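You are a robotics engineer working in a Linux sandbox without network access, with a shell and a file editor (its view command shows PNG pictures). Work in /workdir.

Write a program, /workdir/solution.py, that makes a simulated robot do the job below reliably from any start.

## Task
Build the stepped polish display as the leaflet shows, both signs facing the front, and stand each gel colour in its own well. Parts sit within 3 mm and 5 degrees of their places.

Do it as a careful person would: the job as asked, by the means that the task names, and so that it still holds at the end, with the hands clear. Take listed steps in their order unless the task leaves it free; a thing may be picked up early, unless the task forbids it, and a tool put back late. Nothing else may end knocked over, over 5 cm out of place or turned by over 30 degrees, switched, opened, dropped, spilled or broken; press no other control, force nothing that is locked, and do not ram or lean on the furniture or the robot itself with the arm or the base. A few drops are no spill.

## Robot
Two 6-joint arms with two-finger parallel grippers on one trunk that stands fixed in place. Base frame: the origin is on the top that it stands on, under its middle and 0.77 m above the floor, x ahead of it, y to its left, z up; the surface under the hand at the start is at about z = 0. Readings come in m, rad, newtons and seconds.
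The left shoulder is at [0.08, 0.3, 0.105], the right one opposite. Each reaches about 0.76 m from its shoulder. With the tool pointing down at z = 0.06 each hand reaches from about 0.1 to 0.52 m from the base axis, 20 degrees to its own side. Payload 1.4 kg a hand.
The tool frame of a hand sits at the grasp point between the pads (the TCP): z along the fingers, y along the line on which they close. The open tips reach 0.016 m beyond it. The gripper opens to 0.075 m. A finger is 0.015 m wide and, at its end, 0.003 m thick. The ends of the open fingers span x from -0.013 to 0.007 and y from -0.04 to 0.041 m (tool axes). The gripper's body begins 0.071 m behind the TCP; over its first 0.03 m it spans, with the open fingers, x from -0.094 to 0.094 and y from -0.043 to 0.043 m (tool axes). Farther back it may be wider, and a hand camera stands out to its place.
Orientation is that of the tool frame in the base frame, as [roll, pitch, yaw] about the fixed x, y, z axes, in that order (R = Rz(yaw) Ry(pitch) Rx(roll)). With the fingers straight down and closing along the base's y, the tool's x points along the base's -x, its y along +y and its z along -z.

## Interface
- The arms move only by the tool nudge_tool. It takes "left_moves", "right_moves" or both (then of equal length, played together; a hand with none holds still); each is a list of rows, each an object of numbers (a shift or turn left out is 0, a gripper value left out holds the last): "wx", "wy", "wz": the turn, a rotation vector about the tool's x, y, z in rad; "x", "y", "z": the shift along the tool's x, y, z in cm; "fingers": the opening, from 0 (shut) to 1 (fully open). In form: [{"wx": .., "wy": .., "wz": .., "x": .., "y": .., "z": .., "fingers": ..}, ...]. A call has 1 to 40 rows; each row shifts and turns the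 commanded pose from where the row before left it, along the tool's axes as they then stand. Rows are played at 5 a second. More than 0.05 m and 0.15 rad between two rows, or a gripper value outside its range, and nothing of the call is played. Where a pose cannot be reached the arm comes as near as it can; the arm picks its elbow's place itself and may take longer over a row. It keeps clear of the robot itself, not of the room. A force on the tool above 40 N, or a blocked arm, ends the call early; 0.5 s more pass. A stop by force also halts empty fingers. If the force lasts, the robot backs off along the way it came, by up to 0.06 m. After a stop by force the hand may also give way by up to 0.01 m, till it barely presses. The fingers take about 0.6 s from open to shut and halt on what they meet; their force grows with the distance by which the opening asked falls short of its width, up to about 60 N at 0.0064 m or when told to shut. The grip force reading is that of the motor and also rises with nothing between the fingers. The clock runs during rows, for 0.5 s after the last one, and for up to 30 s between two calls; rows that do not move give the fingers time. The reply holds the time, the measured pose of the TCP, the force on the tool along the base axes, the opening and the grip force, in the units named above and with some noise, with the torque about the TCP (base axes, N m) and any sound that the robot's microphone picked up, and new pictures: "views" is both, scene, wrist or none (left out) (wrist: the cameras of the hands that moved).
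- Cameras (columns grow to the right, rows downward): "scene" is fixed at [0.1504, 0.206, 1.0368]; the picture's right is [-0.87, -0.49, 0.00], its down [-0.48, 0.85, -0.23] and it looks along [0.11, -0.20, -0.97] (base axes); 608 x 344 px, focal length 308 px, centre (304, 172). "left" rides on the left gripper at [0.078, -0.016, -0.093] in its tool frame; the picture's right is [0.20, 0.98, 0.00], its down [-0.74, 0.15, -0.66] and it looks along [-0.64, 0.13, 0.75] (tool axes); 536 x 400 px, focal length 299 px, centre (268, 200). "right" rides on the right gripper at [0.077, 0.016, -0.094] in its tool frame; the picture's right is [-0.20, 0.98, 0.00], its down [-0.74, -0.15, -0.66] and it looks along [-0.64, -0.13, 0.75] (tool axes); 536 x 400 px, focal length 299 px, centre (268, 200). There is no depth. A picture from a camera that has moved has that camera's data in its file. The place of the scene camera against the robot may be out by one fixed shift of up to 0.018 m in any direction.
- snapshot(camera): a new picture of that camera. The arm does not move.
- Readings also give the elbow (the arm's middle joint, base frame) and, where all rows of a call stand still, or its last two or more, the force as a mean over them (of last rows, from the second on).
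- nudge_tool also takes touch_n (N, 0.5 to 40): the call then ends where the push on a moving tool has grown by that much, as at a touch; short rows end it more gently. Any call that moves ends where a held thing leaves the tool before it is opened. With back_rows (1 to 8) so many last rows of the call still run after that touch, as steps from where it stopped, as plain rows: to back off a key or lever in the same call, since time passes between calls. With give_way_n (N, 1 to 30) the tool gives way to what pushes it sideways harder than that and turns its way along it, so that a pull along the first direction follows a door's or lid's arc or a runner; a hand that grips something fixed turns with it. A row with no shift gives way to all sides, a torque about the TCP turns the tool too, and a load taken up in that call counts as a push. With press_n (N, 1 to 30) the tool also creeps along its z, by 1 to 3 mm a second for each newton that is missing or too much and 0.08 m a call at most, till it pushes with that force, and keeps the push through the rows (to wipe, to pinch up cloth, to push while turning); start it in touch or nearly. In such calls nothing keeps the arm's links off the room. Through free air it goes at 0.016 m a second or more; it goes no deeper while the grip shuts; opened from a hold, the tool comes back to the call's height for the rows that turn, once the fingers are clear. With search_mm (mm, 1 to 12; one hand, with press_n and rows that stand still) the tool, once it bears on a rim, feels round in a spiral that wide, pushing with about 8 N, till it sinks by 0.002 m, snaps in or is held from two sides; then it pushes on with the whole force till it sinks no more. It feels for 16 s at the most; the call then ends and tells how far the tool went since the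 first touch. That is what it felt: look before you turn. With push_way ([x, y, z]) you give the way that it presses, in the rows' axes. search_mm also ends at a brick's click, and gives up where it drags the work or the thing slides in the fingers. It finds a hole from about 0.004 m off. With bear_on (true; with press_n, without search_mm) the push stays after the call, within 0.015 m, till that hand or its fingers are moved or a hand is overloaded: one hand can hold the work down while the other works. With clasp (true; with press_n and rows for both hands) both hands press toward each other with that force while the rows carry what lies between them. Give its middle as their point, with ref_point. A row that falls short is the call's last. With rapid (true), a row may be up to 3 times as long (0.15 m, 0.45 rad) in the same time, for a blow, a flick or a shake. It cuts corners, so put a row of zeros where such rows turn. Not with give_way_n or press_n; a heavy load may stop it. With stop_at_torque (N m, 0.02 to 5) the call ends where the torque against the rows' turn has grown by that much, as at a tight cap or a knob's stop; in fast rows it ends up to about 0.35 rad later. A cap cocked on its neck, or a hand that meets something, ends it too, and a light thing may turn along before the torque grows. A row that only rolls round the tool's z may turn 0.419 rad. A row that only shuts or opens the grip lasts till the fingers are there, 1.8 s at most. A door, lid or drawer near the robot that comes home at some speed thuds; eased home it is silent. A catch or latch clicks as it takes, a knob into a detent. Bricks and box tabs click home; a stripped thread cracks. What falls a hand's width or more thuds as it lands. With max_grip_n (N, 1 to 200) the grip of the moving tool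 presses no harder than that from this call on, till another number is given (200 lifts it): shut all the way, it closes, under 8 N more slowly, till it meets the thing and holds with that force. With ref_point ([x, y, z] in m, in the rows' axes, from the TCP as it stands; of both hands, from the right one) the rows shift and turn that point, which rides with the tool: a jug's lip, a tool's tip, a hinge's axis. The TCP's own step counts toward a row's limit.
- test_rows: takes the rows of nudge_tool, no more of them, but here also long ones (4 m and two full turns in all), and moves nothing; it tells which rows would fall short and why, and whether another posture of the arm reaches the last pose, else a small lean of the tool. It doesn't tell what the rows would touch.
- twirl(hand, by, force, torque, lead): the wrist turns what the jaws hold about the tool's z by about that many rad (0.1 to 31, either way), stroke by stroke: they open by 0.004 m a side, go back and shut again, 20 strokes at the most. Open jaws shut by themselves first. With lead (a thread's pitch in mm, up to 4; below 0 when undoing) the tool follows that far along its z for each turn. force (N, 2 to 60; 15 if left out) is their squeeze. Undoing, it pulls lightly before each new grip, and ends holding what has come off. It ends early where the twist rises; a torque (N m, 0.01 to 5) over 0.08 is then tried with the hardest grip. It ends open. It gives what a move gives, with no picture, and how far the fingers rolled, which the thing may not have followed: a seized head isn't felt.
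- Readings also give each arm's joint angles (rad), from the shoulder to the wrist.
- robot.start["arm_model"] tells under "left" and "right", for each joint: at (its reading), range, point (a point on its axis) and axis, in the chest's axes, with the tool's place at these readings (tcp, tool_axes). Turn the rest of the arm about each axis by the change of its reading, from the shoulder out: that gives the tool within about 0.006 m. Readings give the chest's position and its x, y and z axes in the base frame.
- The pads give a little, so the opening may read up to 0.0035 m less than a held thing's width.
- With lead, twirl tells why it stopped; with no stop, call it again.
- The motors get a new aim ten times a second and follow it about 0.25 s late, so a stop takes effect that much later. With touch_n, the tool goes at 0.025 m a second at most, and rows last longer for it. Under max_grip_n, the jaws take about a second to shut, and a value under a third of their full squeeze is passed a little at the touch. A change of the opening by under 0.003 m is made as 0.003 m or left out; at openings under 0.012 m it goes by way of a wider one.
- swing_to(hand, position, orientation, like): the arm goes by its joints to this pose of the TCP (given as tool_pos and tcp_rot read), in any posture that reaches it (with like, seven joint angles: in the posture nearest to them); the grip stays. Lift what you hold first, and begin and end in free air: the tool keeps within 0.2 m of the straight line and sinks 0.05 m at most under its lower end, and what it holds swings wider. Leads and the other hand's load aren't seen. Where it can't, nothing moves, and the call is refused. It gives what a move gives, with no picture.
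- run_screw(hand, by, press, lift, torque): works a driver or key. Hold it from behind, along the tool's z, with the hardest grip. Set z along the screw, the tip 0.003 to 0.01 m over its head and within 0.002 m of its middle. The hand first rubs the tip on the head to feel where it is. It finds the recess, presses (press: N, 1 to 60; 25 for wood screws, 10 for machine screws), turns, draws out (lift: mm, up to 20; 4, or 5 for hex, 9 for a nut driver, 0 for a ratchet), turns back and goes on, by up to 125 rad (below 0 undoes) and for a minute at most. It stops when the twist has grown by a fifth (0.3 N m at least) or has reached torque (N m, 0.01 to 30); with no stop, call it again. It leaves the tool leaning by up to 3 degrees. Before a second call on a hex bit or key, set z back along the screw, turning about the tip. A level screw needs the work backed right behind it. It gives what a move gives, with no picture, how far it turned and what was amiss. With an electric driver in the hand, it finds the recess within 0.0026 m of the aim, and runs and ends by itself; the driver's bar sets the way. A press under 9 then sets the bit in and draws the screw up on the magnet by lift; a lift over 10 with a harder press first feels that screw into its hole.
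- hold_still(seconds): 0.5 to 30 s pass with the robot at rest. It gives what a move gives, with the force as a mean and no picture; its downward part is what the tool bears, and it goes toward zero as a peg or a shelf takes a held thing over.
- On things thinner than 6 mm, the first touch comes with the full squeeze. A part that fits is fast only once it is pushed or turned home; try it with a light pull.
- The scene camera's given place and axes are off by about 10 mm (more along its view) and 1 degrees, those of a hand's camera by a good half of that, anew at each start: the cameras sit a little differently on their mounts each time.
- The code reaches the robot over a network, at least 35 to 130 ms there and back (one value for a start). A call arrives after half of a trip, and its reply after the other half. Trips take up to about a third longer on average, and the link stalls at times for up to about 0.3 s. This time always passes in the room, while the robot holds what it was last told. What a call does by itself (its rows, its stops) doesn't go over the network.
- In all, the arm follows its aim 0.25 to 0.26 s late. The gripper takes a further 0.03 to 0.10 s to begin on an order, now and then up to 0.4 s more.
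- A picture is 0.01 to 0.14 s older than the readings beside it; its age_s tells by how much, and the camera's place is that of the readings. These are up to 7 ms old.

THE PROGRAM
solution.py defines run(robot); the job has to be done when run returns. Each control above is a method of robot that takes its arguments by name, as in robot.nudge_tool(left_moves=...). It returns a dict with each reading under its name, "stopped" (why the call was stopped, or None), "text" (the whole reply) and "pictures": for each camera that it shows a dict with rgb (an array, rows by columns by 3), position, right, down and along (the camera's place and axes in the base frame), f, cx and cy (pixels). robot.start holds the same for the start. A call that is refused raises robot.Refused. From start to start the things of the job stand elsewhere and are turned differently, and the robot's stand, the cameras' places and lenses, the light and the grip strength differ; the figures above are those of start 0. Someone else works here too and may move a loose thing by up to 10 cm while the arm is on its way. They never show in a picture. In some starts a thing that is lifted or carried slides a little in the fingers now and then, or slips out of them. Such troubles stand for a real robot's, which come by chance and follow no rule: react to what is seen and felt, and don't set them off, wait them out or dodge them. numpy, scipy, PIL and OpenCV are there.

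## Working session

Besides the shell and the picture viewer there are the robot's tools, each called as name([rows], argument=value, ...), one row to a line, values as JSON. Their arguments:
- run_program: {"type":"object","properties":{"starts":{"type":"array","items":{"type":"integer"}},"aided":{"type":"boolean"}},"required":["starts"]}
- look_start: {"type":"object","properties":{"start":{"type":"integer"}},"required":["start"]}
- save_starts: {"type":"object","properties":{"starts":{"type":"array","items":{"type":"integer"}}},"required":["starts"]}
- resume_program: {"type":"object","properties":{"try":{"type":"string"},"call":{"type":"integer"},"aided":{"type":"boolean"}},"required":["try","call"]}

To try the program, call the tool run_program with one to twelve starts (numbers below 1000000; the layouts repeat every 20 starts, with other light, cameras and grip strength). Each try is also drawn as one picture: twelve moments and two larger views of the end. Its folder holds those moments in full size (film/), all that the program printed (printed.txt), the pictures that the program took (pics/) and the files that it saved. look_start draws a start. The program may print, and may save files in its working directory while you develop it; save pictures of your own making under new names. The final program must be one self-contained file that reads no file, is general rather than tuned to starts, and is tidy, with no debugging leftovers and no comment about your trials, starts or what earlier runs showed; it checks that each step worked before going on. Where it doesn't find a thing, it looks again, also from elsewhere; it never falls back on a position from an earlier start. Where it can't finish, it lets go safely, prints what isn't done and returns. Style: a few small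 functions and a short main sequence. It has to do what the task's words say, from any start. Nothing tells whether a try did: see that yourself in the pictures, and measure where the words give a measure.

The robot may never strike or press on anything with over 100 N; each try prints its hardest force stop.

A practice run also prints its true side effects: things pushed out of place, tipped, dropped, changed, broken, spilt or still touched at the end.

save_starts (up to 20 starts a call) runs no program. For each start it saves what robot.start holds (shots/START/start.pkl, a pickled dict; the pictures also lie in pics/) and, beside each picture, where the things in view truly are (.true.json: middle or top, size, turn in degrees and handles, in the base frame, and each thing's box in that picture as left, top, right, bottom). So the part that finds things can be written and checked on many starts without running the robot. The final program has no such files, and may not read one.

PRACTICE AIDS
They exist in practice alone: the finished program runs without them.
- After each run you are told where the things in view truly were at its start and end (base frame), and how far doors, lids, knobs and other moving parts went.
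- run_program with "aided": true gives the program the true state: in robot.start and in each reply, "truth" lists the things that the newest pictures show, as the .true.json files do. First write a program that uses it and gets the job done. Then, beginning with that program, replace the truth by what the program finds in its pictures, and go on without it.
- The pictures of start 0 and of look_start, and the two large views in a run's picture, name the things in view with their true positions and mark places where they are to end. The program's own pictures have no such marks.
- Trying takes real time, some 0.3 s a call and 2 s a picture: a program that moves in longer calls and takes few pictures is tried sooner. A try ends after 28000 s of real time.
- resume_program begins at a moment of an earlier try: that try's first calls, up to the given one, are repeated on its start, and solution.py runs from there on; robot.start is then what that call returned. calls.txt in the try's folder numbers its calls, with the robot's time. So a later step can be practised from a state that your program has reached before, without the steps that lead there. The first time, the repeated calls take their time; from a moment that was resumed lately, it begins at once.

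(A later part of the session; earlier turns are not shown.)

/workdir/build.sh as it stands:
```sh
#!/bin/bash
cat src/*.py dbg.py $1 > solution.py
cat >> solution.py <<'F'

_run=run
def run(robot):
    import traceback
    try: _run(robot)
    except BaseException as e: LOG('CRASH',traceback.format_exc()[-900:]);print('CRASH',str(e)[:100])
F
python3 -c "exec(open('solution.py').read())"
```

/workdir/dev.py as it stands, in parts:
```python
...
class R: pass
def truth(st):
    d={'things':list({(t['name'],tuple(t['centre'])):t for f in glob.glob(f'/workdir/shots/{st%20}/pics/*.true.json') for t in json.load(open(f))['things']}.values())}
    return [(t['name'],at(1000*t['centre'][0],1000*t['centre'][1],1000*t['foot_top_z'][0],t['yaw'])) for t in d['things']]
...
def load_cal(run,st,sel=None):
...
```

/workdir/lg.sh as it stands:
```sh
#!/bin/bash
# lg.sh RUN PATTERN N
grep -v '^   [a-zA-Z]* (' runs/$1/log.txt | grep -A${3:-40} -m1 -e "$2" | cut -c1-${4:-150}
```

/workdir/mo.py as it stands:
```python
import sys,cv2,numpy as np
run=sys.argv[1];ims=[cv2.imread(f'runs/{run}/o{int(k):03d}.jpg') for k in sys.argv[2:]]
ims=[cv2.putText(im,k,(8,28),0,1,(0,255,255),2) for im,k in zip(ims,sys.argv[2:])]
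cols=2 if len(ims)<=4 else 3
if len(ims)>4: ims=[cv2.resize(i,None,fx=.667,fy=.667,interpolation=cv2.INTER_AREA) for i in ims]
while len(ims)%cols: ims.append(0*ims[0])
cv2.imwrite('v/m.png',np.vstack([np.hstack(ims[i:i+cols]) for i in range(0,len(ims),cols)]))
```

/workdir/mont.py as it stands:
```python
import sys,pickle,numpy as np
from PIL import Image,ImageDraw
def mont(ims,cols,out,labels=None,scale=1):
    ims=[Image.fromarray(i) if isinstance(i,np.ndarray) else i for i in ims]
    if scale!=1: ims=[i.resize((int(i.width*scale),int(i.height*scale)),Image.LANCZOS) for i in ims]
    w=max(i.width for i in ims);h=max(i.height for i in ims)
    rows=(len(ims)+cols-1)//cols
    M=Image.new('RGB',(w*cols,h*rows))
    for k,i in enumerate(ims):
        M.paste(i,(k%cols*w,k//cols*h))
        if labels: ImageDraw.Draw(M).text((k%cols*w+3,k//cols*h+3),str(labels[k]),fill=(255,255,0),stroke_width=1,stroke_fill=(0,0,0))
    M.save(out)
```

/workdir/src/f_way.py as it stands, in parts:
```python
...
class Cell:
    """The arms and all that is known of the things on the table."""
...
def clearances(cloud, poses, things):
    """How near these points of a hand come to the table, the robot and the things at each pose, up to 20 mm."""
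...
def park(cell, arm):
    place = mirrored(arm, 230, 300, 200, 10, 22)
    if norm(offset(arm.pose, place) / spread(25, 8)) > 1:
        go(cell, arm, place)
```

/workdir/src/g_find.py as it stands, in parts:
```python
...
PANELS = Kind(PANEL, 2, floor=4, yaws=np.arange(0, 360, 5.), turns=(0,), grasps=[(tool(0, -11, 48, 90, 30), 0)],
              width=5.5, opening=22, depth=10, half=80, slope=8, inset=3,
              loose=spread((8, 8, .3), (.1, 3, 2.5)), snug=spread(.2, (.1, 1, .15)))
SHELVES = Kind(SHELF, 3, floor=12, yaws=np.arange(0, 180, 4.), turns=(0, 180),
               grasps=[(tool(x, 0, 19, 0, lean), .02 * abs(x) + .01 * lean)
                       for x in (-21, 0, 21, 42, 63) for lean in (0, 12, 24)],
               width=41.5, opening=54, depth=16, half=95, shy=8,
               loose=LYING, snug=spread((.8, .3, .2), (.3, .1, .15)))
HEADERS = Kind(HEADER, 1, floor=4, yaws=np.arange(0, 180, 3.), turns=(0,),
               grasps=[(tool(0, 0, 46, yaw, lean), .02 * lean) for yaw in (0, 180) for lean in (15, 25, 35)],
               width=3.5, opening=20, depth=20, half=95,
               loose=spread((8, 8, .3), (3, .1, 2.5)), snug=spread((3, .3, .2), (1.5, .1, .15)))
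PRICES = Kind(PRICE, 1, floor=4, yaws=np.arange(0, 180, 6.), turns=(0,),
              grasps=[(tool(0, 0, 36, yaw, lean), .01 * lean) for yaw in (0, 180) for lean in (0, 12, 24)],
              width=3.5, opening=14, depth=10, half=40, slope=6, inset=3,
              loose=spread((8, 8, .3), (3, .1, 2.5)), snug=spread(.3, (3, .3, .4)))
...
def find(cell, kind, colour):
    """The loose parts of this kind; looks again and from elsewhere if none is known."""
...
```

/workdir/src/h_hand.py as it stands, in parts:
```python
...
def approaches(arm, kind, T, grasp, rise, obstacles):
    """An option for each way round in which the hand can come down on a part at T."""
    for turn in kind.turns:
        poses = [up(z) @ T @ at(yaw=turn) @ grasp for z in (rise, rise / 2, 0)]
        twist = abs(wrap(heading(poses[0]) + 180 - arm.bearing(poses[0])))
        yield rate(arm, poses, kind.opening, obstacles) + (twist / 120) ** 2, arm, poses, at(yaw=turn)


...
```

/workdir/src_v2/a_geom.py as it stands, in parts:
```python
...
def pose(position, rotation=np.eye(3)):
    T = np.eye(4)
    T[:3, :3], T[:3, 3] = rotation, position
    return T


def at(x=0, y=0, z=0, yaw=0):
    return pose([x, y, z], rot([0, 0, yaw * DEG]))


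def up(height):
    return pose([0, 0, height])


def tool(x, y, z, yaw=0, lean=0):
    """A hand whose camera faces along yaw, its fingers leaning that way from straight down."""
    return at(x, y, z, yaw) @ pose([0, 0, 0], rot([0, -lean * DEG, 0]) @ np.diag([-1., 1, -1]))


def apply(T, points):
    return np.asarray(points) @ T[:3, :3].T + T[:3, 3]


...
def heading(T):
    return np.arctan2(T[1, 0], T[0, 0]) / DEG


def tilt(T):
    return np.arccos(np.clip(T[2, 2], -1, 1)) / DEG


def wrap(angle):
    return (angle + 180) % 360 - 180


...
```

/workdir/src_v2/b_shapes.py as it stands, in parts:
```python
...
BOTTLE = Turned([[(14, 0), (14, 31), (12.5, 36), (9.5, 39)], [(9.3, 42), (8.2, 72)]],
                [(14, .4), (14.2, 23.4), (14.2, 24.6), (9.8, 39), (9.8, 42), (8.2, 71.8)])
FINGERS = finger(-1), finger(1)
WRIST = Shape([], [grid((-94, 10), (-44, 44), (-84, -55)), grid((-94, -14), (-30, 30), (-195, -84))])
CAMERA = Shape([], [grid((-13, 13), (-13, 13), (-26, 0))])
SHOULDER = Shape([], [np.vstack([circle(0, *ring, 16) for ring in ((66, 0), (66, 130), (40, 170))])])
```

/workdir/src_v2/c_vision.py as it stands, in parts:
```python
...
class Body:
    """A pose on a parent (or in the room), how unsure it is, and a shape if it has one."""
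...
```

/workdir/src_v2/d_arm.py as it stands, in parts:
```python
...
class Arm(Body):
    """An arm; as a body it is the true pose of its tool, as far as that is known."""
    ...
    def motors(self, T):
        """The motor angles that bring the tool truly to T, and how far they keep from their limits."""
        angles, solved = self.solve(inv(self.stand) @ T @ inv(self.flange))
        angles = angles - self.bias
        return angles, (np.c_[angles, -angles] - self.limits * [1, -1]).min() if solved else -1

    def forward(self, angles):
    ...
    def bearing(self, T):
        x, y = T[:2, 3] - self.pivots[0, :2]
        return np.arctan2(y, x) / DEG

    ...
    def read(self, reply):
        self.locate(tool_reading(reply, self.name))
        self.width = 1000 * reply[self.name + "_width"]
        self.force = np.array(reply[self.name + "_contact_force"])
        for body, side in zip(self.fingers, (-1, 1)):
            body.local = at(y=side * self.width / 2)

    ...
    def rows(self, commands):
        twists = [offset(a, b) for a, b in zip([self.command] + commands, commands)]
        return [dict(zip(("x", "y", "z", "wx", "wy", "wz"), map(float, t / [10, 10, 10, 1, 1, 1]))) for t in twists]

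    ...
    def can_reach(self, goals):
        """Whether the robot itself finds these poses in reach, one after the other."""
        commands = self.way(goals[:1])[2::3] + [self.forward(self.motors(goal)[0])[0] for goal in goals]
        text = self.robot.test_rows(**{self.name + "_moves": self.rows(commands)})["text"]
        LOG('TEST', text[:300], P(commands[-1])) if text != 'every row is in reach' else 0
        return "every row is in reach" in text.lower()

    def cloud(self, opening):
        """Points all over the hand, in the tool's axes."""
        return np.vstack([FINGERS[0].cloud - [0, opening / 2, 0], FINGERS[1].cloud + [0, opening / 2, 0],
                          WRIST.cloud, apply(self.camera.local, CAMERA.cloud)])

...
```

View /workdir/v/m.png

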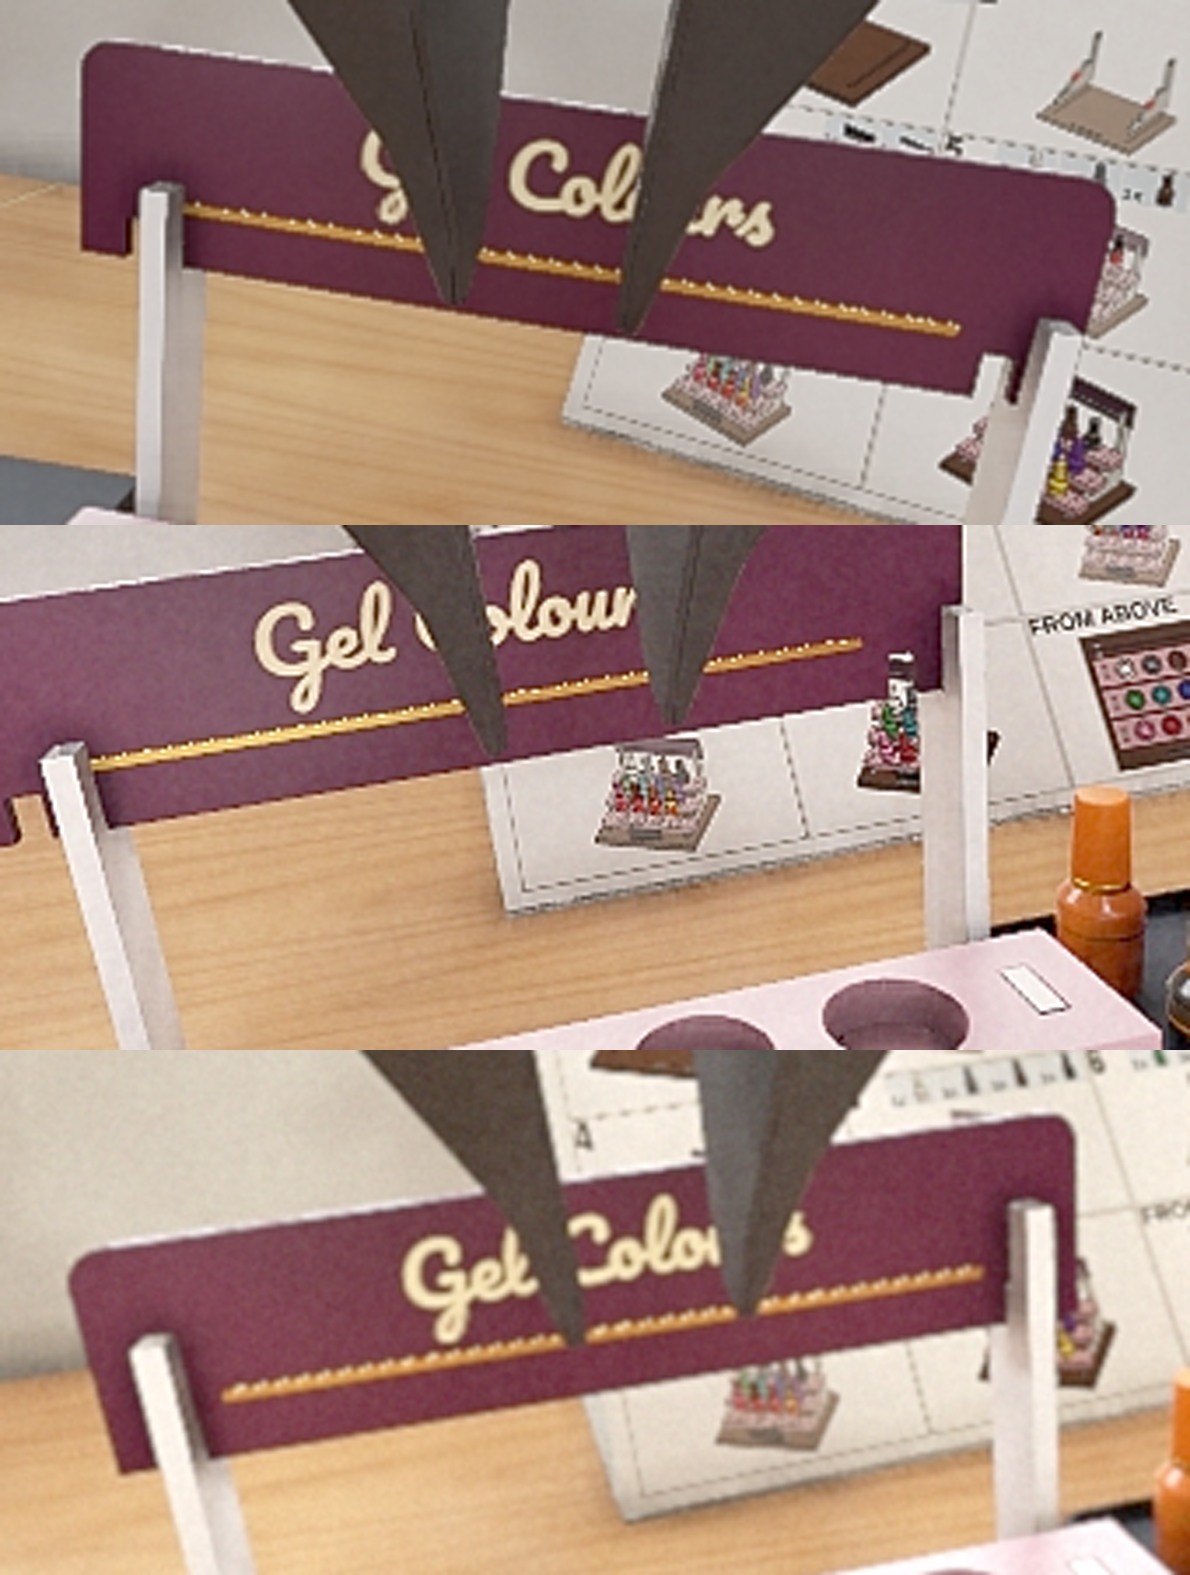

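```bash
cd /workdir; ./lg.sh 029_start4 '= left side' 60 | grep -v '^     peck' | head -60; grep -c peck runs/029_start4/log.txt; echo; ./lg.sh 029_start2 'found' 40 | grep -v TEST;  grep -A22 -m1 found runs/029_start2/log.txt | grep -e PANEL -e HEADER; echo; ./lg.sh 029_start1 '= back shelf' 12 220
```

```text
 ===== left side panel
 chose right -5.68 (333.7 -400.9 51.9 y178.8 t150.0)
#5 reach (345.8 -401.3 3.9 y-91.1 t0.4) 0.9 246
#6 reach (346.0 -401.6 3.9 y-91.1 t0.3) 0.91 236
 take 5.7 [-0.3   0.22 -0.23 -0.03  0.05  0.01]
#7 held 0.93 137 [-0.42  0.    0.7  -0.1   0.25 -0.12]
 chose right -2.71 (248.2 92.4 54.4 y179.4 t149.7)
#8 align [ 4.8  -1.29 28.18 -0.35 -0.38  0.12] [1.0, 0.81]
#9 align [ 0.21 -4.95 20.97 -3.05 -0.15  0.06] [0.99, 0.91]
   push [-0.47  1.29  1.47] [0.3  1.29 1.74] [0.1 1.1 2.9]
   push [-0.51  1.66  1.11] [0.38 1.66 0.78] [-0.3  0.4  2.4]
#10 sits 0.92 248 [ 0.    0.   -0.    0.01  0.03  0.  ]
 ===== right side panel
 chose right -5.78 (333.7 -454.4 51.9 y-179.0 t150.0)
#11 reach (344.8 -451.2 3.9 y-90.8 t0.4) 0.95 165
#12 reach (345.8 -450.6 3.9 y-90.7 t0.3) 0.89 251
 take 5.5 [-1.7  -1.03 -1.1   0.1  -0.01 -0.07]
#13 held 0.88 137 [ 1.2   0.07  1.54 -0.24  0.13  0.04]
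 chose right -2.84 (249.7 -97.4 55.9 y179.5 t149.9)
#14 align [ 3.27 -0.57 27.2   0.02 -0.34  0.72] [1.0, 0.0, 0.88]
#15 align [ 0.05 -2.79 19.92 -3.06 -0.06  0.04] [1.0, 0.0, 0.89]
   push [-1.19  0.71  7.31] [-0.64  0.73  5.06] [ 1.1 -1.1  4.9]
   push [-1.42  1.91  6.01] [-0.15  1.93  3.66] [ 0.7 -1.2  4.4]
   push [-1.84  2.07  5.58] [-0.43  2.1   2.9 ] [-2.7 -2.3  7.7]
   push [-0.75  6.6   6.16] [0.27 6.7  0.6 ] [-1.9 -2.9  3.8]
#16 align [-0.95 -3.68 28.08 -2.81 -0.26  0.19] [1.0, 0.0, 0.84]
#17 align [ 0.28 -4.8  18.48 -3.   -0.13  0.01] [1.0, 0.0, 0.89]
   push [-1.26  0.98  4.45] [0.31 0.99 4.91] [ 0.4 -0.1  4.5]
   push [-1.55  1.3   4.74] [0.43 1.31 4.22] [ 0.  -0.9  8. ]
   push [-1.48  2.27  5.05] [0.82 2.29 3.73] [-1.9 -2.2  7.8]
   push [-0.8   6.84  4.29] [ 1.3   6.95 -1.22] [-4.1 -1.1  5.9]
#18 align [ 1.51 -1.96 26.8  -2.21 -0.45 -0.24] [1.0, 0.0, 0.83]
#19 align [-0.69 -3.35 21.09 -2.71 -0.28  0.03] [0.99, 0.0, 0.89]
   push [-0.12  0.8   5.36] [0.39 0.8  4.5 ] [ 0.8 -0.1  5.2]
   push [-0.19  1.36  4.62] [0.66 1.36 3.72] [-0.7 -2.1  6.2]
   push [-0.11  2.6   5.66] [0.78 2.61 3.7 ] [-1.2 -1.8  5.1]
   push [-0.08  6.96  4.91] [ 1.14  7.05 -0.53] [-2.9 -1.5  5.4]
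 FAILED build it did not go in
#20 locate (252.4 -2.6 0.0 y-90.5 t0.0) 0.95 471
#21 found 
 ===== right side panel
 chose right -2.84 (248.1 -97.4 55.1 y179.2 t144.8)
#22 align [ 2.3  -6.03 32.12 -3.85 -0.1   0.31] [1.0, 0.0, 0.83]
#23 align [ 0.56 -2.28 19.43 -2.99 -0.01 -0.1 ] [0.99, 0.0, 0.87]
   push [-0.84  2.55  5.3 ] [0.57 2.55 3.77] [0.7 0.3 6.2]
   push [-0.54  3.09  5.23] [0.66 3.09 3.7 ] [-0.8 -0.9  7.5]
   push [-0.2   7.8   5.09] [ 0.62  7.9  -0.66] [-2.3 -1.9  5.4]
   push [-1.66 13.65  4.76] [ 0.63 13.78 -1.74] [-2.7 -1.2  5. ]
#24 align [ 0.28 -9.04 26.44 -2.83 -0.32 -0.22] [1.0, 0.0, 0.92]
#25 align [-0.24 -3.33 18.62 -2.65 -0.2  -0.34] [1.0, 0.0, 0.9]
289

#1 found 
#2 found 
 chose left -2.8 (263.0 139.2 25.0 y180.0 t180.0)
#3 reach (288.6 33.2 0.0 y-88.4 t0.0) 1.0 154
#4 reach (290.4 32.7 0.0 y-88.4 t0.0) 1.0 162
 take 21.4 [-0.24 -0.16 -0.85 -0.11 -0.02  0.13]
 ===== left side panel
 chose right -5.61 (233.0 -424.5 51.9 y179.3 t150.0)
#5 reach (245.6 -424.6 3.8 y-90.8 t0.1) 0.84 184
#6 reach (245.9 -424.3 3.8 y-90.7 t0.0) 0.88 185
 take 5.4 [-1.21  0.12 -0.35  0.07  0.1  -0.2 ]
#7 held 0.84 142 [ 0.41  0.03  0.32 -0.17  0.47  0.04]
 chose right -2.7 (252.0 129.4 54.5 y179.7 t149.5)
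 go right (231.7 -422.0 86.7 y179.0 t151.4) (252.0 129.4 84.5 y179.7 t149.5) -2.31 [15. 20.]
#8 align [ 1.37 -5.83 24.95 -0.05 -0.62  0.58] [0.9, 0.9]
#9 align [ 0.23 -3.05 19.99 -3.08 -0.22 -0.04] [0.88, 0.91]
     peck [-0.72 -0.17 -4.06] [1.4 2.  1.2]
     peck [-0.6  -2.52 -1.64] [-0.8  1.1 -0.7]
   push [-2.03 -0.95  1.27] [-0.69 -0.95  1.23] [-0.2  1.6  1.4]
   push [-1.73 -0.46  1.27] [-0.63 -0.45  0.89] [0.8 1.8 2.5]
#10 sits 0.88 177 [-0.    0.   -0.    0.01  0.02  0.01]
 ===== right side panel
 FAILED build no grasp fits
#11 locate (253.2 33.5 0.0 y-90.4 t0.0) 0.95 440
#12 found 
#13 found 
 ===== right side panel
 FAILED build no grasp fits
#14 locate (253.3 33.4 0.0 y-90.4 t0.0) 0.93 440
#15 found 
#16 found 
 ===== right side panel
 FAILED build no grasp fits
#17 locate (253.5 33.2 0.0 y-90.4 t0.0) 0.95 444
#18 found 
#19 found 
 ===== right side panel
 FAILED build no grasp fits
   PANEL (244.0 -424.8 3.9 y-90.8 t0.2) 0.68 
   PANEL (245.2 -376.1 4.0 y-90.3 t0.3) 0.55 
   HEADER (207.9 -473.9 4.0 y179.2 t0.5) 0.82

 ===== back shelf
 FAILED build no grasp fits
#42 locate (253.7 -39.2 0.0 y-89.8 t0.0) 0.95 372
#43 found 
#44 found 
 ===== back shelf
 FAILED build no grasp fits
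#45 locate (254.2 -38.9 0.0 y-89.9 t0.0) 0.97 374
#46 found 
#47 found 
 ===== back shelf
 FAILED build no grasp fits
#48 locate (254.3 -39.3 0.0 y-89.8 t0.0) 0.92 377
```

```bash
cd /workdir; ./lg.sh 029_start4 '= right side' 26; grep -n -e '=====' -e sits -e FAILED runs/029_start4/log.txt | cut -c1-120; python3 mo.py 029_start4 9 13 15 22
```

```text
 ===== right side panel
 chose right -5.78 (333.7 -454.4 51.9 y-179.0 t150.0)
#11 reach (344.8 -451.2 3.9 y-90.8 t0.4) 0.95 165
#12 reach (345.8 -450.6 3.9 y-90.7 t0.3) 0.89 251
 take 5.5 [-1.7  -1.03 -1.1   0.1  -0.01 -0.07]
#13 held 0.88 137 [ 1.2   0.07  1.54 -0.24  0.13  0.04]
 chose right -2.84 (249.7 -97.4 55.9 y179.5 t149.9)
#14 align [ 3.27 -0.57 27.2   0.02 -0.34  0.72] [1.0, 0.0, 0.88]
#15 align [ 0.05 -2.79 19.92 -3.06 -0.06  0.04] [1.0, 0.0, 0.89]
     peck [ 0.27  0.14 -3.44] [-0.3  1.1  0.1]
     peck [-0.11 -1.45 -2.51] [ 0.8 -0.1  1.3]
   push [-1.19  0.71  7.31] [-0.64  0.73  5.06] [ 1.1 -1.1  4.9]
   push [-1.42  1.91  6.01] [-0.15  1.93  3.66] [ 0.7 -1.2  4.4]
   push [-1.84  2.07  5.58] [-0.43  2.1   2.9 ] [-2.7 -2.3  7.7]
   push [-0.75  6.6   6.16] [0.27 6.7  0.6 ] [-1.9 -2.9  3.8]
#16 align [-0.95 -3.68 28.08 -2.81 -0.26  0.19] [1.0, 0.0, 0.84]
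#17 align [ 0.28 -4.8  18.48 -3.   -0.13  0.01] [1.0, 0.0, 0.89]
     peck [ 0.29 -0.29 -3.88] [-0.3 -0.3 -0.2]
     peck [ 0.12 -1.1  -3.17] [-0.3 -0.4  2.1]
   push [-1.26  0.98  4.45] [0.31 0.99 4.91] [ 0.4 -0.1  4.5]
   push [-1.55  1.3   4.74] [0.43 1.31 4.22] [ 0.  -0.9  8. ]
   push [-1.48  2.27  5.05] [0.82 2.29 3.73] [-1.9 -2.2  7.8]
   push [-0.8   6.84  4.29] [ 1.3   6.95 -1.22] [-4.1 -1.1  5.9]
#18 align [ 1.51 -1.96 26.8  -2.21 -0.45 -0.24] [1.0, 0.0, 0.83]
#19 align [-0.69 -3.35 21.09 -2.71 -0.28  0.03] [0.99, 0.0, 0.89]
     peck [ 0.41 -0.54 -3.39] [ 0.1  0.9 -0.9]
     peck [ 0.28 -1.9  -2.66] [ 1.6 -0.4  1. ]
27: ===== left side panel
40:#10 sits 0.92 248 [ 0.    0.   -0.    0.01  0.03  0.  ]
41: ===== right side panel
72: FAILED build it did not go in
79: ===== right side panel
121: FAILED build it did not go in
128: ===== right side panel
136:#32 sits 0.88 290 [ 0.    0.   -0.    0.01 -0.04  0.  ]
137: ===== front shelf
214: FAILED build it did not go in
230: ===== front shelf
301: FAILED build it did not go in
317: ===== front shelf
388: FAILED build it did not go in
404: ===== front shelf
475: FAILED build it did not go in
```

View /workdir/v/m.png

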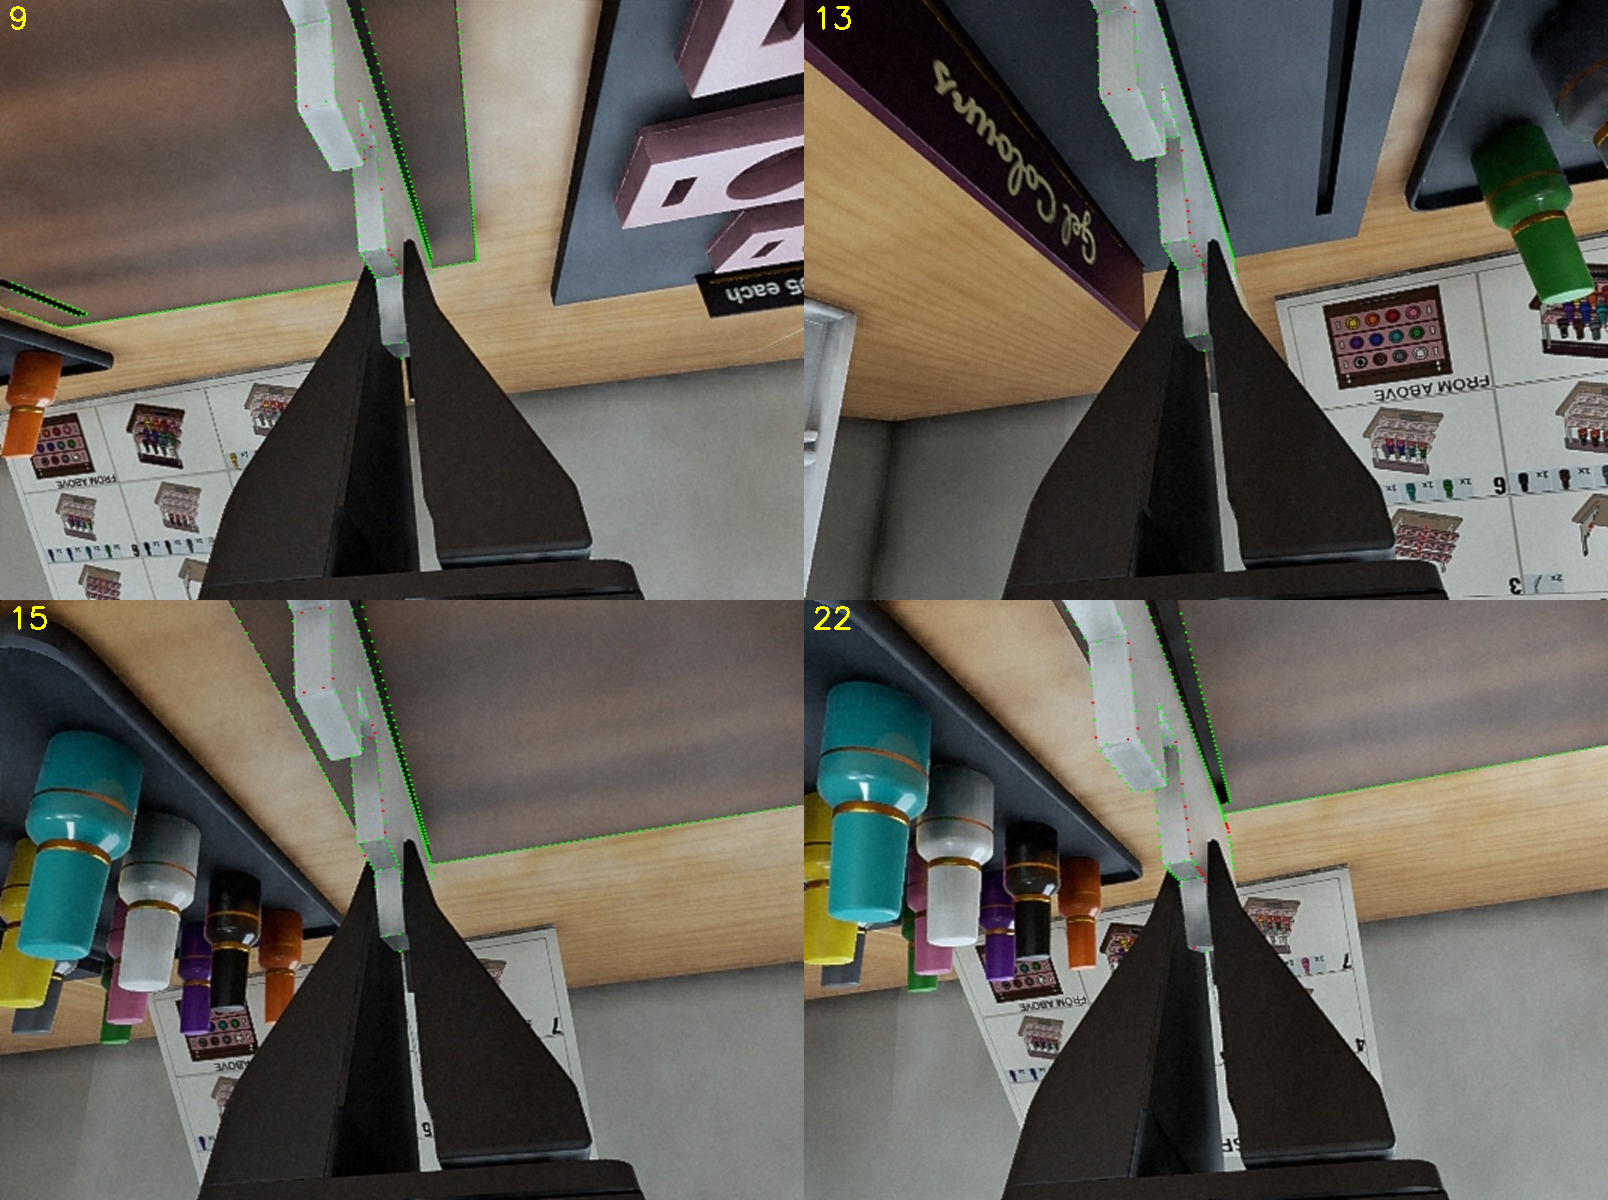

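```bash
cd /workdir; cat > ex12.py <<'E'
def run(robot):
    cell=Cell(robot);out=[]
    for a in cell.arms: park(cell,a)
    rng=np.random.default_rng(0)
    for arm in cell.arms:
        n=0
        while n<260:
            T=tool(rng.uniform(150,270),arm.side*rng.uniform(190,420),rng.uniform(30,110),rng.uniform(-130,130),rng.uniform(-10,45))
            if arm.motors(T)[1]<.04: continue
            pts=apply(T,arm.cloud(30));low=pts[pts[:,2]<150]
            d=norm(low[:,:2]-[80,300*arm.side],axis=1).min()
            if not 25<d<85 or pts[:,2].min()<3: continue
            n+=1
            cmds=[arm.forward(arm.motors(U)[0])[0] for U in (up(120)@T,T)]
            text=robot.test_rows(**{arm.name+"_moves":arm.rows(cmds)})['text']
            out.append((arm.name,T,text))
    pickle.dump(out,open('log.pkl','wb'))
E
./build.sh ex12.py
cat > t3.py <<'E'
exec(open('dev.py').read())
arms,log,base=load_cal(20,102)
for st in range(20):
    T=truth(st);K={'side panel':PANELS,'bottle shelf':SHELVES,'header sign':HEADERS,'price sign':PRICES}
    things=[(n,Body(U,shape=(K[n].shape if n in K else BOTTLE))) for n,U in T if n in K or 'gel' in n]
    o=[]
    for n,b in things:
        if n not in K: continue
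        k=K[n];obs=[t for m,t in things if t is not b and not (n=='header sign' and m=='side panel') and not(n=='price sign' and m=='bottle shelf')]
        arm=arms[0] if b.pose[1,3]>0 else arms[1]
        c=min(w[0] for g,_ in k.grasps for w in approaches(arm,k,b.pose,g,50,obs))
        o.append('%s(%d,%d,%d) %.1f'%(n.split()[-1][:2] if n!='header sign' else 'he',*b.pose[:2,3],heading(b.pose),c))
    print(st,*o)
E
OMP_NUM_THREADS=1 python3 t3.py
```

```text
0 he(321,-511,179) -2.9 si(436,292,-86) -2.5 sh(231,281,-85) -2.7 sh(304,283,-87) -2.7 sh(378,285,-85) -2.6 pa(330,-461,-91) -2.9 pa(330,-411,-91) -3.0
1 he(239,-575,-165) -2.6 si(380,257,-89) -2.5 sh(175,255,-88) inf sh(248,253,-90) -2.8 sh(321,252,-88) -2.7 pa(233,-524,-75) -2.7 pa(220,-476,-75) -2.7
2 he(237,-473,179) -2.9 si(379,340,-94) -2.6 sh(175,358,-93) -2.9 sh(248,350,-95) -2.8 sh(320,341,-94) -2.7 pa(245,-423,-91) -2.9 pa(246,-373,-91) inf
3 he(308,-518,-173) -2.8 si(430,250,-89) -2.5 sh(225,250,-88) -2.8 sh(298,248,-90) -2.7 sh(371,246,-89) -2.7 pa(310,-468,-83) -2.9 pa(304,-418,-83) -2.9
4 he(335,-500,179) -2.9 si(430,291,-88) -2.5 sh(225,287,-87) -2.7 sh(298,286,-89) -2.6 sh(365,349,-89) -2.7 pa(344,-450,-91) -2.9 pa(345,-400,-91) -3.0
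5 he(310,-511,179) -2.9 si(435,281,-90) -2.5 sh(222,320,97) -2.7 sh(303,281,-91) -2.6 sh(376,278,-90) -2.6 pa(319,-461,-91) -2.9 pa(321,-411,-91) -3.0
6 he(268,-481,-166) -2.8 si(381,356,-86) -2.5 sh(176,345,-85) -2.8 sh(249,347,-87) -2.7 sh(322,349,-86) -2.7 pa(264,-430,-76) -2.8 pa(252,-382,-76) -2.9
7 he(274,-510,180) -2.9 si(381,291,-88) -2.5 sh(176,285,-87) inf sh(249,286,-89) -2.7 sh(322,286,-87) -2.7 pa(282,-460,-90) -2.9 pa(282,-410,-90) -2.9
8 he(347,-464,-178) -2.9 si(434,339,-94) -2.6 sh(230,357,-93) -2.8 sh(302,349,-95) -2.7 sh(375,341,-94) -2.7 pa(353,-414,-88) -3.0 pa(351,-374,-88) -3.0
9 he(281,-471,-170) -2.8 si(439,325,-94) -2.5 sh(235,342,-93) -2.8 sh(317,309,89) -2.6 sh(380,326,-93) -2.6 pa(281,-420,-80) -2.9 pa(273,-371,-80) -2.6
10 he(282,-462,179) -2.9 si(381,318,-89) -2.5 sh(176,319,-88) -2.8 sh(249,317,-90) -2.7 sh(322,314,-89) -2.6 pa(291,-412,-91) -3.0 pa(292,-362,-91) -1.8
11 he(304,-500,180) -2.9 si(433,267,-91) -2.5 sh(228,274,-90) -2.7 sh(301,270,-92) -2.7 sh(374,265,-91) -2.6 pa(312,-450,-90) -2.9 pa(312,-400,-90) -3.0
12 he(300,-479,-177) -2.9 si(439,315,-87) -2.4 sh(234,307,-86) -2.7 sh(307,308,-88) -2.6 sh(380,309,-87) -2.6 pa(306,-429,-87) -2.9 pa(303,-379,-87) -3.0
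13 he(257,-548,-179) -2.8 si(432,225,-93) -2.5 sh(227,237,-92) -2.8 sh(300,231,-94) -2.7 sh(373,224,-92) -2.7 pa(264,-498,-89) -2.8 pa(263,-448,-89) -2.9
14 he(273,-480,-178) -2.9 si(382,336,-91) -2.5 sh(177,343,-90) -2.8 sh(250,338,-92) -2.7 sh(323,334,-91) -2.7 pa(279,-430,-88) -2.9 pa(278,-380,-88) -1.6
15 he(319,-527,179) -2.9 si(430,301,-88) -2.5 sh(225,297,-87) -2.7 sh(298,296,-89) -2.6 sh(371,296,-87) -2.6 pa(328,-477,-91) -2.9 pa(329,-427,-91) -3.0
16 he(264,-529,-171) -2.8 si(435,281,-90) -2.5 sh(230,284,-89) -2.7 sh(303,281,-91) -2.6 sh(376,278,-89) -2.6 pa(264,-478,-81) -2.8 pa(256,-429,-81) -2.9
17 he(323,-528,-173) -2.8 si(433,258,-92) -2.5 sh(229,268,-91) -2.7 sh(301,263,-93) -2.7 sh(374,257,-91) -2.6 pa(325,-477,-83) -2.9 pa(319,-427,-83) -2.9
18 he(266,-480,-173) -2.8 si(379,350,-85) -2.5 sh(174,335,-84) -2.8 sh(247,339,-86) -2.7 sh(320,342,-85) -2.6 pa(268,-430,-83) -2.9 pa(262,-380,-83) -1.6
19 he(282,-525,178) -2.9 si(435,281,-90) -2.5 sh(230,284,-89) -2.7 sh(303,281,-91) -2.6 sh(376,278,-89) -2.6 pa(292,-475,-92) -2.9 pa(294,-425,-92) -2.9
```

run_program(starts=[2])

```text
start 2: the program ran to its end; ended at 36 s after 522 calls; force stops 0; side effects: none; picture: runs/030_start2/film.png
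truly, at the start (base frame, m): display base middle [0.289, 0.034, 0.008], turned -88.0 degrees; header sign middle [0.237, -0.473, 0.029], turned 179.0 degrees; price sign middle [0.379, 0.34, 0.022], turned -94.0 degrees; bottle shelf middle [0.175, 0.358, 0.02], turned -93.0 degrees; bottle shelf middle [0.248, 0.35, 0.02], turned -95.0 degrees; bottle shelf middle [0.32, 0.341, 0.02], turned -94.0 degrees; side panel middle [0.245, -0.423, 0.087], turned -91.0 degrees; side panel middle [0.246, -0.373, 0.087], turned -91.0 degrees; pink gel polish middle [0.304, -0.214, 0.04], turned -90.0 degrees; red gel polish middle [0.188, -0.272, 0.04], turned -90.0 degrees; orange gel polish middle [0.377, -0.16, 0.04], turned 147.0 degrees; yellow gel polish middle [0.246, -0.214, 0.04], turned -90.0 degrees; green gel polish middle [0.362, -0.272, 0.04], turned -90.0 degrees; teal gel polish middle [0.188, -0.156, 0.04], turned -90.0 degrees; blue gel polish middle [0.246, -0.272, 0.04], turned -90.0 degrees; purple gel polish middle [0.362, -0.214, 0.04], turned -90.0 degrees
truly, at the end (base frame, m): display base middle [0.289, 0.034, 0.008], turned -88.0 degrees; header sign middle [0.237, -0.473, 0.029], turned 179.0 degrees; price sign middle [0.379, 0.34, 0.022], turned -94.0 degrees; bottle shelf middle [0.175, 0.358, 0.02], turned -93.0 degrees; bottle shelf middle [0.248, 0.35, 0.02], turned -95.0 degrees; bottle shelf middle [0.32, 0.341, 0.02], turned -94.0 degrees; side panel middle [0.245, -0.423, 0.087], turned -91.0 degrees; side panel middle [0.246, -0.373, 0.087], turned -91.0 degrees; pink gel polish middle [0.304, -0.214, 0.04], turned -90.0 degrees; red gel polish middle [0.188, -0.272, 0.04], turned -90.0 degrees; orange gel polish middle [0.377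, -0.16, 0.04], turned 147.0 degrees; yellow gel polish middle [0.246, -0.214, 0.04], turned -90.0 degrees; green gel polish middle [0.362, -0.272, 0.04], turned -90.0 degrees; teal gel polish middle [0.188, -0.156, 0.04], turned -90.0 degrees; blue gel polish middle [0.246, -0.272, 0.04], turned -90.0 degrees; purple gel polish middle [0.362, -0.214, 0.04], turned -90.0 degrees
```

```bash
cd /workdir; cat > t4.py <<'E'
exec(open('dev.py').read())
import collections
out=pickle.load(open('runs/030_start2/log.pkl','rb'))
r=R();r.start=pickle.load(open('shots/2/start.pkl','rb'));arms={n:Arm(r,n) for n in('left','right')}
print(collections.Counter(t[t.find('(row'):][:60].split(';')[0] for _,_,t in out))
ok=[];bad=[]
for n,T,t in out:
    arm=arms[n];pts=apply(T,arm.cloud(30));rr=norm(pts[:,:2]-[80,300*arm.side],axis=1)
    prof=[rr[(pts[:,2]>=z)&(pts[:,2]<z+20)].min(initial=200) for z in range(0,220,20)]
    (ok if 'every row' in t else bad).append(prof)
ok=np.array(ok);bad=np.array(bad);print(len(ok),len(bad))
print('z   ',np.arange(0,220,20));print('ok min',ok.min(0).round());print('ok 5%',np.percentile(ok,3,axis=0).round())
for R_ in (35,40,45,50,55,60,66,72):
    print(R_,'ok but blocked by model',(ok[:,:7].min(1)<R_).sum(),'bad but passed',(bad[:,:7].min(1)>=R_).sum())
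print(bad[bad[:,:7].min(1)>55].round()[:15])
E
python3 t4.py
```

```text
Counter({'(row 1: joint 4 at its end (1 is at the shoulder)': 266, 'h': 185, "(row 2: the arm would meet the robot's body": 69})
185 335
z    [  0  20  40  60  80 100 120 140 160 180 200]
ok min [97. 79. 54. 50. 45. 36. 26. 27. 28. 31. 21.]
ok 5% [109.  89.  77.  62.  52.  45.  38.  35.  41.  44.  44.]
35 ok but blocked by model 3 bad but passed 289
40 ok but blocked by model 9 bad but passed 258
45 ok but blocked by model 16 bad but passed 235
50 ok but blocked by model 28 bad but passed 211
55 ok but blocked by model 42 bad but passed 177
60 ok but blocked by model 63 bad but passed 151
66 ok but blocked by model 95 bad but passed 123
72 ok but blocked by model 117 bad but passed 89
[[200. 200. 108. 107.  98.  90.  82.  82.  82.  96.  96.]
 [200. 200. 200.  92.  83.  76.  65.  65.  65.  68.  79.]
 [200. 200. 200. 200.  87.  79.  70.  58.  55.  55.  73.]
 [200. 200. 200.  69.  67.  63.  58.  49.  50.  58.  57.]
 [200. 200. 200. 200.  82.  70.  62.  50.  41.  49.  53.]
 [200. 200. 200. 113. 104.  89.  68.  68.  71.  85.  80.]
 [200. 200. 200. 133. 120.  96.  85.  79.  83.  93.  90.]
 [200. 200. 200. 200. 102.  97.  88.  75.  75.  74.  90.]
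 [200. 109. 102.  90.  77.  77.  77.  85.  91.  91.  91.]
 [200. 117. 108.  95.  80.  80.  80.  86.  94.  94.  94.]
 [200. 200. 200. 200. 103.  93.  79.  69.  69.  69.  83.]
 [200. 110. 102.  91.  71.  69.  68.  81.  82.  81.  80.]
 [200. 200.  81.  71.  61.  56.  56.  56.  63.  71.  70.]
 [129. 119. 104.  79.  73.  73.  73.  87.  87.  87.  87.]
 [200. 200. 200. 200.  79.  71.  61.  48.  47.  52.  63.]]
```

```bash
cd /workdir; cat > t4.py <<'E'
exec(open('dev.py').read())
import collections,re
out=pickle.load(open('runs/030_start2/log.pkl','rb'))
r=R();r.start=pickle.load(open('shots/2/start.pkl','rb'));arms={n:Arm(r,n) for n in('left','right')}
print(collections.Counter(re.sub(r'[\d.]{3,}','',t)[10:140] for _,_,t in out).most_common(8))
ok=[];bad=[];W=[]
for n,T,t in out:
    arm=arms[n]
    parts=[np.vstack([FINGERS[0].cloud-[0,15,0],FINGERS[1].cloud+[0,15,0]]),WRIST.cloud,apply(arm.camera.local,CAMERA.cloud)]
    row=[]
    for c in parts:
        pts=apply(T,c);rr=norm(pts[:,:2]-[80,300*arm.side],axis=1)+np.clip(pts[:,2]-140,0,999)
        row.append(rr.min())
    row+=[*(apply(T,arm.camera.local[:3,3])-[80,300*arm.side,0])*[1,arm.side,1],wrap(heading(T)+180-arm.bearing(T))*arm.side,180-tilt(T)]
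    if 'row 2: the arm would meet the robot' in t: bad.append(row)
    elif 'every row' in t or 'short: row 1 (' in t: ok.append(row)
ok=np.array(ok);bad=np.array(bad);print(len(ok),len(bad))
print('bad');print(bad[np.argsort(-bad[:,:3].min(1))].round()[:30])
print('ok');print(ok[np.argsort(ok[:,:3].min(1))].round()[:25])
E
python3 t4.py
```

```text
[('is in reach', 185), (' would fall short: row 1, 2 (row 1: joint 4 at its end (1 is at the shoulder); short by  m and  rad; no clear posture reaches the ', 55), ('would fall short: row 1, 2 (row 1: joint 4 at its end (1 is at the shoulder); short by  m and  rad; no clear posture reaches the l', 50), ('would fall short: row 1 (row 1: joint 4 at its end (1 is at the shoulder); short by  m and  rad; another posture of the arm reache', 45), ('would fall short: row 1, 2 (row 1: joint 4 at its end (1 is at the shoulder); short by  m and  rad; another posture of the arm rea', 40), (' would fall short: row 1, 2 (row 1: joint 4 at its end (1 is at the shoulder); short by  m and  rad; another posture of the arm re', 36), (' would fall short: row 1 (row 1: joint 4 at its end (1 is at the shoulder); short by  m and  rad; another posture of the arm reach', 36), ("would fall short: row 2 (row 2: the arm would meet the robot's body; short by  m and  rad; no clear posture reaches the last pose ", 34)]
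270 69
bad
[[ 106.   93.   64.   40.   73.   55.  -33.   39.]
 [ 119.  104.   56.   20.  -76.   63.   13.   39.]
 [  82.   66.   54.   -9.  -68.   96.   17.   42.]
 [  99.   73.   52.    6.  -69.   51.   14.   42.]
 [  62.   48.   49.  -24.  -59.   86.   19.   37.]
 [  71.   56.   48.   47.   42.   54.  -38.   44.]
 [ 145.  133.   47.   57.  -53.   74.    3.   31.]
 [  54.   47.  104.   30. -113.   52.   51.   41.]
 [  58.   51.   46.    3.   59.  119.  -36.   29.]
 [  92.   89.   46.   11.   61.  130.  -29.   38.]
 [ 148.  135.   45.   68.   31.   89.   -1.   35.]
 [  72.   65.   44.   19.   55.  118.  -33.   36.]
 [  70.   67.   44.   -5.   58.  129.  -31.   37.]
 [  94.   80.   44.   16.  -58.   90.   14.   37.]
 [  93.   83.   42.   -5.   60.  102.  -26.   23.]
 [  51.   42.   65.  -38.   68.   96.  -42.   29.]
 [  98.   82.   42.   29.   56.   88.  -26.   43.]
 [ 105.   90.   42.   65.   11.   64.  -30.   41.]
 [  48.   46.   42.  -35.  -42.  120.   14.   38.]
 [  49.   41.   41.  -26.   49.  122.  -35.   17.]
 [  78.   67.   41.   29.   47.  112.  -33.   28.]
 [ 133.  117.   40.   70.   -7.   65.  -17.   44.]
 [  49.   40.   76.   51.  -75.  115.   46.   22.]
 [ 144.  129.   40.   54.  -45.   81.   -5.   37.]
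 [ 137.  126.   39.   43.  -54.   88.    2.   27.]
 [  66.   54.   39.   35.   39.   87.  -36.   30.]
 [  85.   83.   38.   42.   36.  138.  -37.    2.]
 [ 108.  103.   37.   25.  -51.  124.   10.   10.]
 [ 136.  135.   37.   65.  -11.  124.    6.   43.]
 [ 111.   96.   37.   29.   57.   75.  -21.   40.]]
ok
[[125. 124.  26.  56.   3. 139. -21.  35.]
 [121. 115.  28.  58. -15. 129. -23.  19.]
 [ 43.  31.  80.  17. -92.  97.  40.  42.]
 [ 38.  32.  39.  11.  50. 126. -38.  29.]
 [ 76.  79.  33.  27. -37. 141.  18.   7.]
 [121. 115.  35.  55. -24. 124.   9.  28.]
 [114. 113.  35.  42.   5. 158.   4.  12.]
 [110. 103.  36.  56.   3. 127.  16.  23.]
 [ 51.  37.  62.  48. -59.  95.  36.  37.]
 [145. 145.  37.  66.   5. 141. -10.  32.]
 [ 66.  64.  37.  26.  42. 149. -37.  19.]
 [138. 132.  38.  57.  37. 121. -10.  13.]
 [106. 102.  39.  40.  47. 137. -27.  13.]
 [139. 135.  39.  54. -42. 134.  -2.   6.]
 [ 51.  40.  67.   4. -81.  76.  34.  28.]
 [104. 102.  40.  47.   3. 156. -26.   7.]
 [ 50.  41.  55.  29. -62. 110.  30.  40.]
 [117. 116.  41.  48. -18. 156.   9.  18.]
 [ 98.  95.  41.  21. -53. 142.  14.   5.]
 [ 96.  94.  42.  62.   4. 117. -33.  44.]
 [ 78.  72.  44.  45.  38. 126. -37.  25.]
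 [106. 104.  44.  28. -56. 121.  14.   2.]
 [ 53.  45.  73. -24. -85. 111.  37.  17.]
 [121. 124.  45.  55. -32. 135. -18.   7.]
 [108. 107.  45.  50.  42. 144. -30.  29.]]
```

```bash
cd /workdir; python3 - <<'E'
def sub(f,a,b):
    s=open(f).read(); assert s.count(a)==1,(f,a,s.count(a)); open(f,'w').write(s.replace(a,b))
sub('src/b_shapes.py',"((66, 0), (66, 130), (40, 170))","((60, 0), (44, 130), (25, 165))")
E
OMP_NUM_THREADS=1 python3 t3.py | sed 's/(\([-0-9]*\),\([-0-9]*\),[-0-9]*)/\1,\2/g' | awk '{print $1,$6,$7,$14,$15}' | paste - - - -
cat > t5.py <<'E'
exec(open('dev.py').read())
arms,log,base=load_cal(20,102);arm=arms[0]
for y in (240,255,285,319):
    T=at(175,y,12,-88)
    for g,c in SHELVES.grasps:
        for turn in (0,180):
            poses=[up(z)@T@at(yaw=turn)@g for z in (50,25,0)]
            s=min(arm.motors(U)[1] for U in poses);room=min(clearances(arm.cloud(54),poses,[]))
            if s>.04 and room>1.5: print(y,turn,g[0,3],round(180-tilt(g)),round(s,2),round(room,1),end=' | ')
    print()
E
OMP_NUM_THREADS=1 python3 t5.py
```

```text
0 sh231,281 -2.7 pa330,-411 -3.0	1 sh175,255 -2.9 pa220,-476 -2.7	2 sh175,358 -2.9 pa246,-373 inf	3 sh225,250 -2.8 pa304,-418 -2.9
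4 sh225,287 -2.7 pa345,-400 -3.0	5 sh222,320 -2.7 pa321,-411 -3.0	6 sh176,345 -2.8 pa252,-382 -2.9	7 sh176,285 -2.8 pa282,-410 -2.9
8 sh230,357 -2.8 pa351,-374 -3.0	9 sh235,342 -2.8 pa273,-371 -2.9	10 sh176,319 -2.8 pa292,-362 -3.0	11 sh228,274 -2.7 pa312,-400 -3.0
12 sh234,307 -2.7 pa303,-379 -3.0	13 sh227,237 -2.8 pa263,-448 -2.9	14 sh177,343 -2.8 pa278,-380 -3.0	15 sh225,297 -2.7 pa329,-427 -3.0
16 sh230,284 -2.7 pa256,-429 -2.9	17 sh229,268 -2.7 pa319,-427 -2.9	18 sh174,335 -2.8 pa262,-380 -2.9	19 sh230,284 -2.7 pa294,-425 -2.9
240 0 -21.0 0 0.27 2.7 | 240 0 0.0 0 0.3 15.0 | 240 0 0.0 12 0.32 8.6 | 240 0 21.0 0 0.33 14.9 | 240 0 21.0 12 0.37 14.2 | 240 0 21.0 24 0.38 13.5 | 240 0 42.0 0 0.35 15.0 | 240 0 42.0 12 0.42 12.2 | 240 0 42.0 24 0.45 10.7 | 240 0 63.0 0 0.38 15.0 | 240 0 63.0 12 0.46 14.2 | 240 0 63.0 24 0.47 9.2 | 
255 0 0.0 0 0.28 6.6 | 255 0 21.0 0 0.31 15.0 | 255 0 21.0 12 0.34 13.6 | 255 0 21.0 24 0.32 5.0 | 255 0 42.0 0 0.34 14.8 | 255 0 42.0 12 0.38 13.8 | 255 0 42.0 24 0.4 13.1 | 255 0 63.0 0 0.36 15.0 | 255 0 63.0 12 0.43 12.1 | 255 0 63.0 24 0.45 10.6 | 
285 0 21.0 0 0.26 2.2 | 285 0 42.0 0 0.3 15.0 | 285 0 42.0 12 0.31 8.1 | 285 0 63.0 0 0.33 15.0 | 285 180 63.0 0 0.28 4.9 | 285 0 63.0 12 0.37 14.2 | 285 0 63.0 24 0.37 13.7 | 
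319 180 21.0 0 0.27 1.7 | 319 180 42.0 0 0.3 15.0 | 319 180 42.0 12 0.31 7.0 | 319 0 63.0 0 0.28 7.8 | 319 180 63.0 0 0.33 15.0 | 319 0 63.0 12 0.29 1.5 | 319 180 63.0 12 0.37 14.2 | 319 180 63.0 24 0.37 12.8 | 
```

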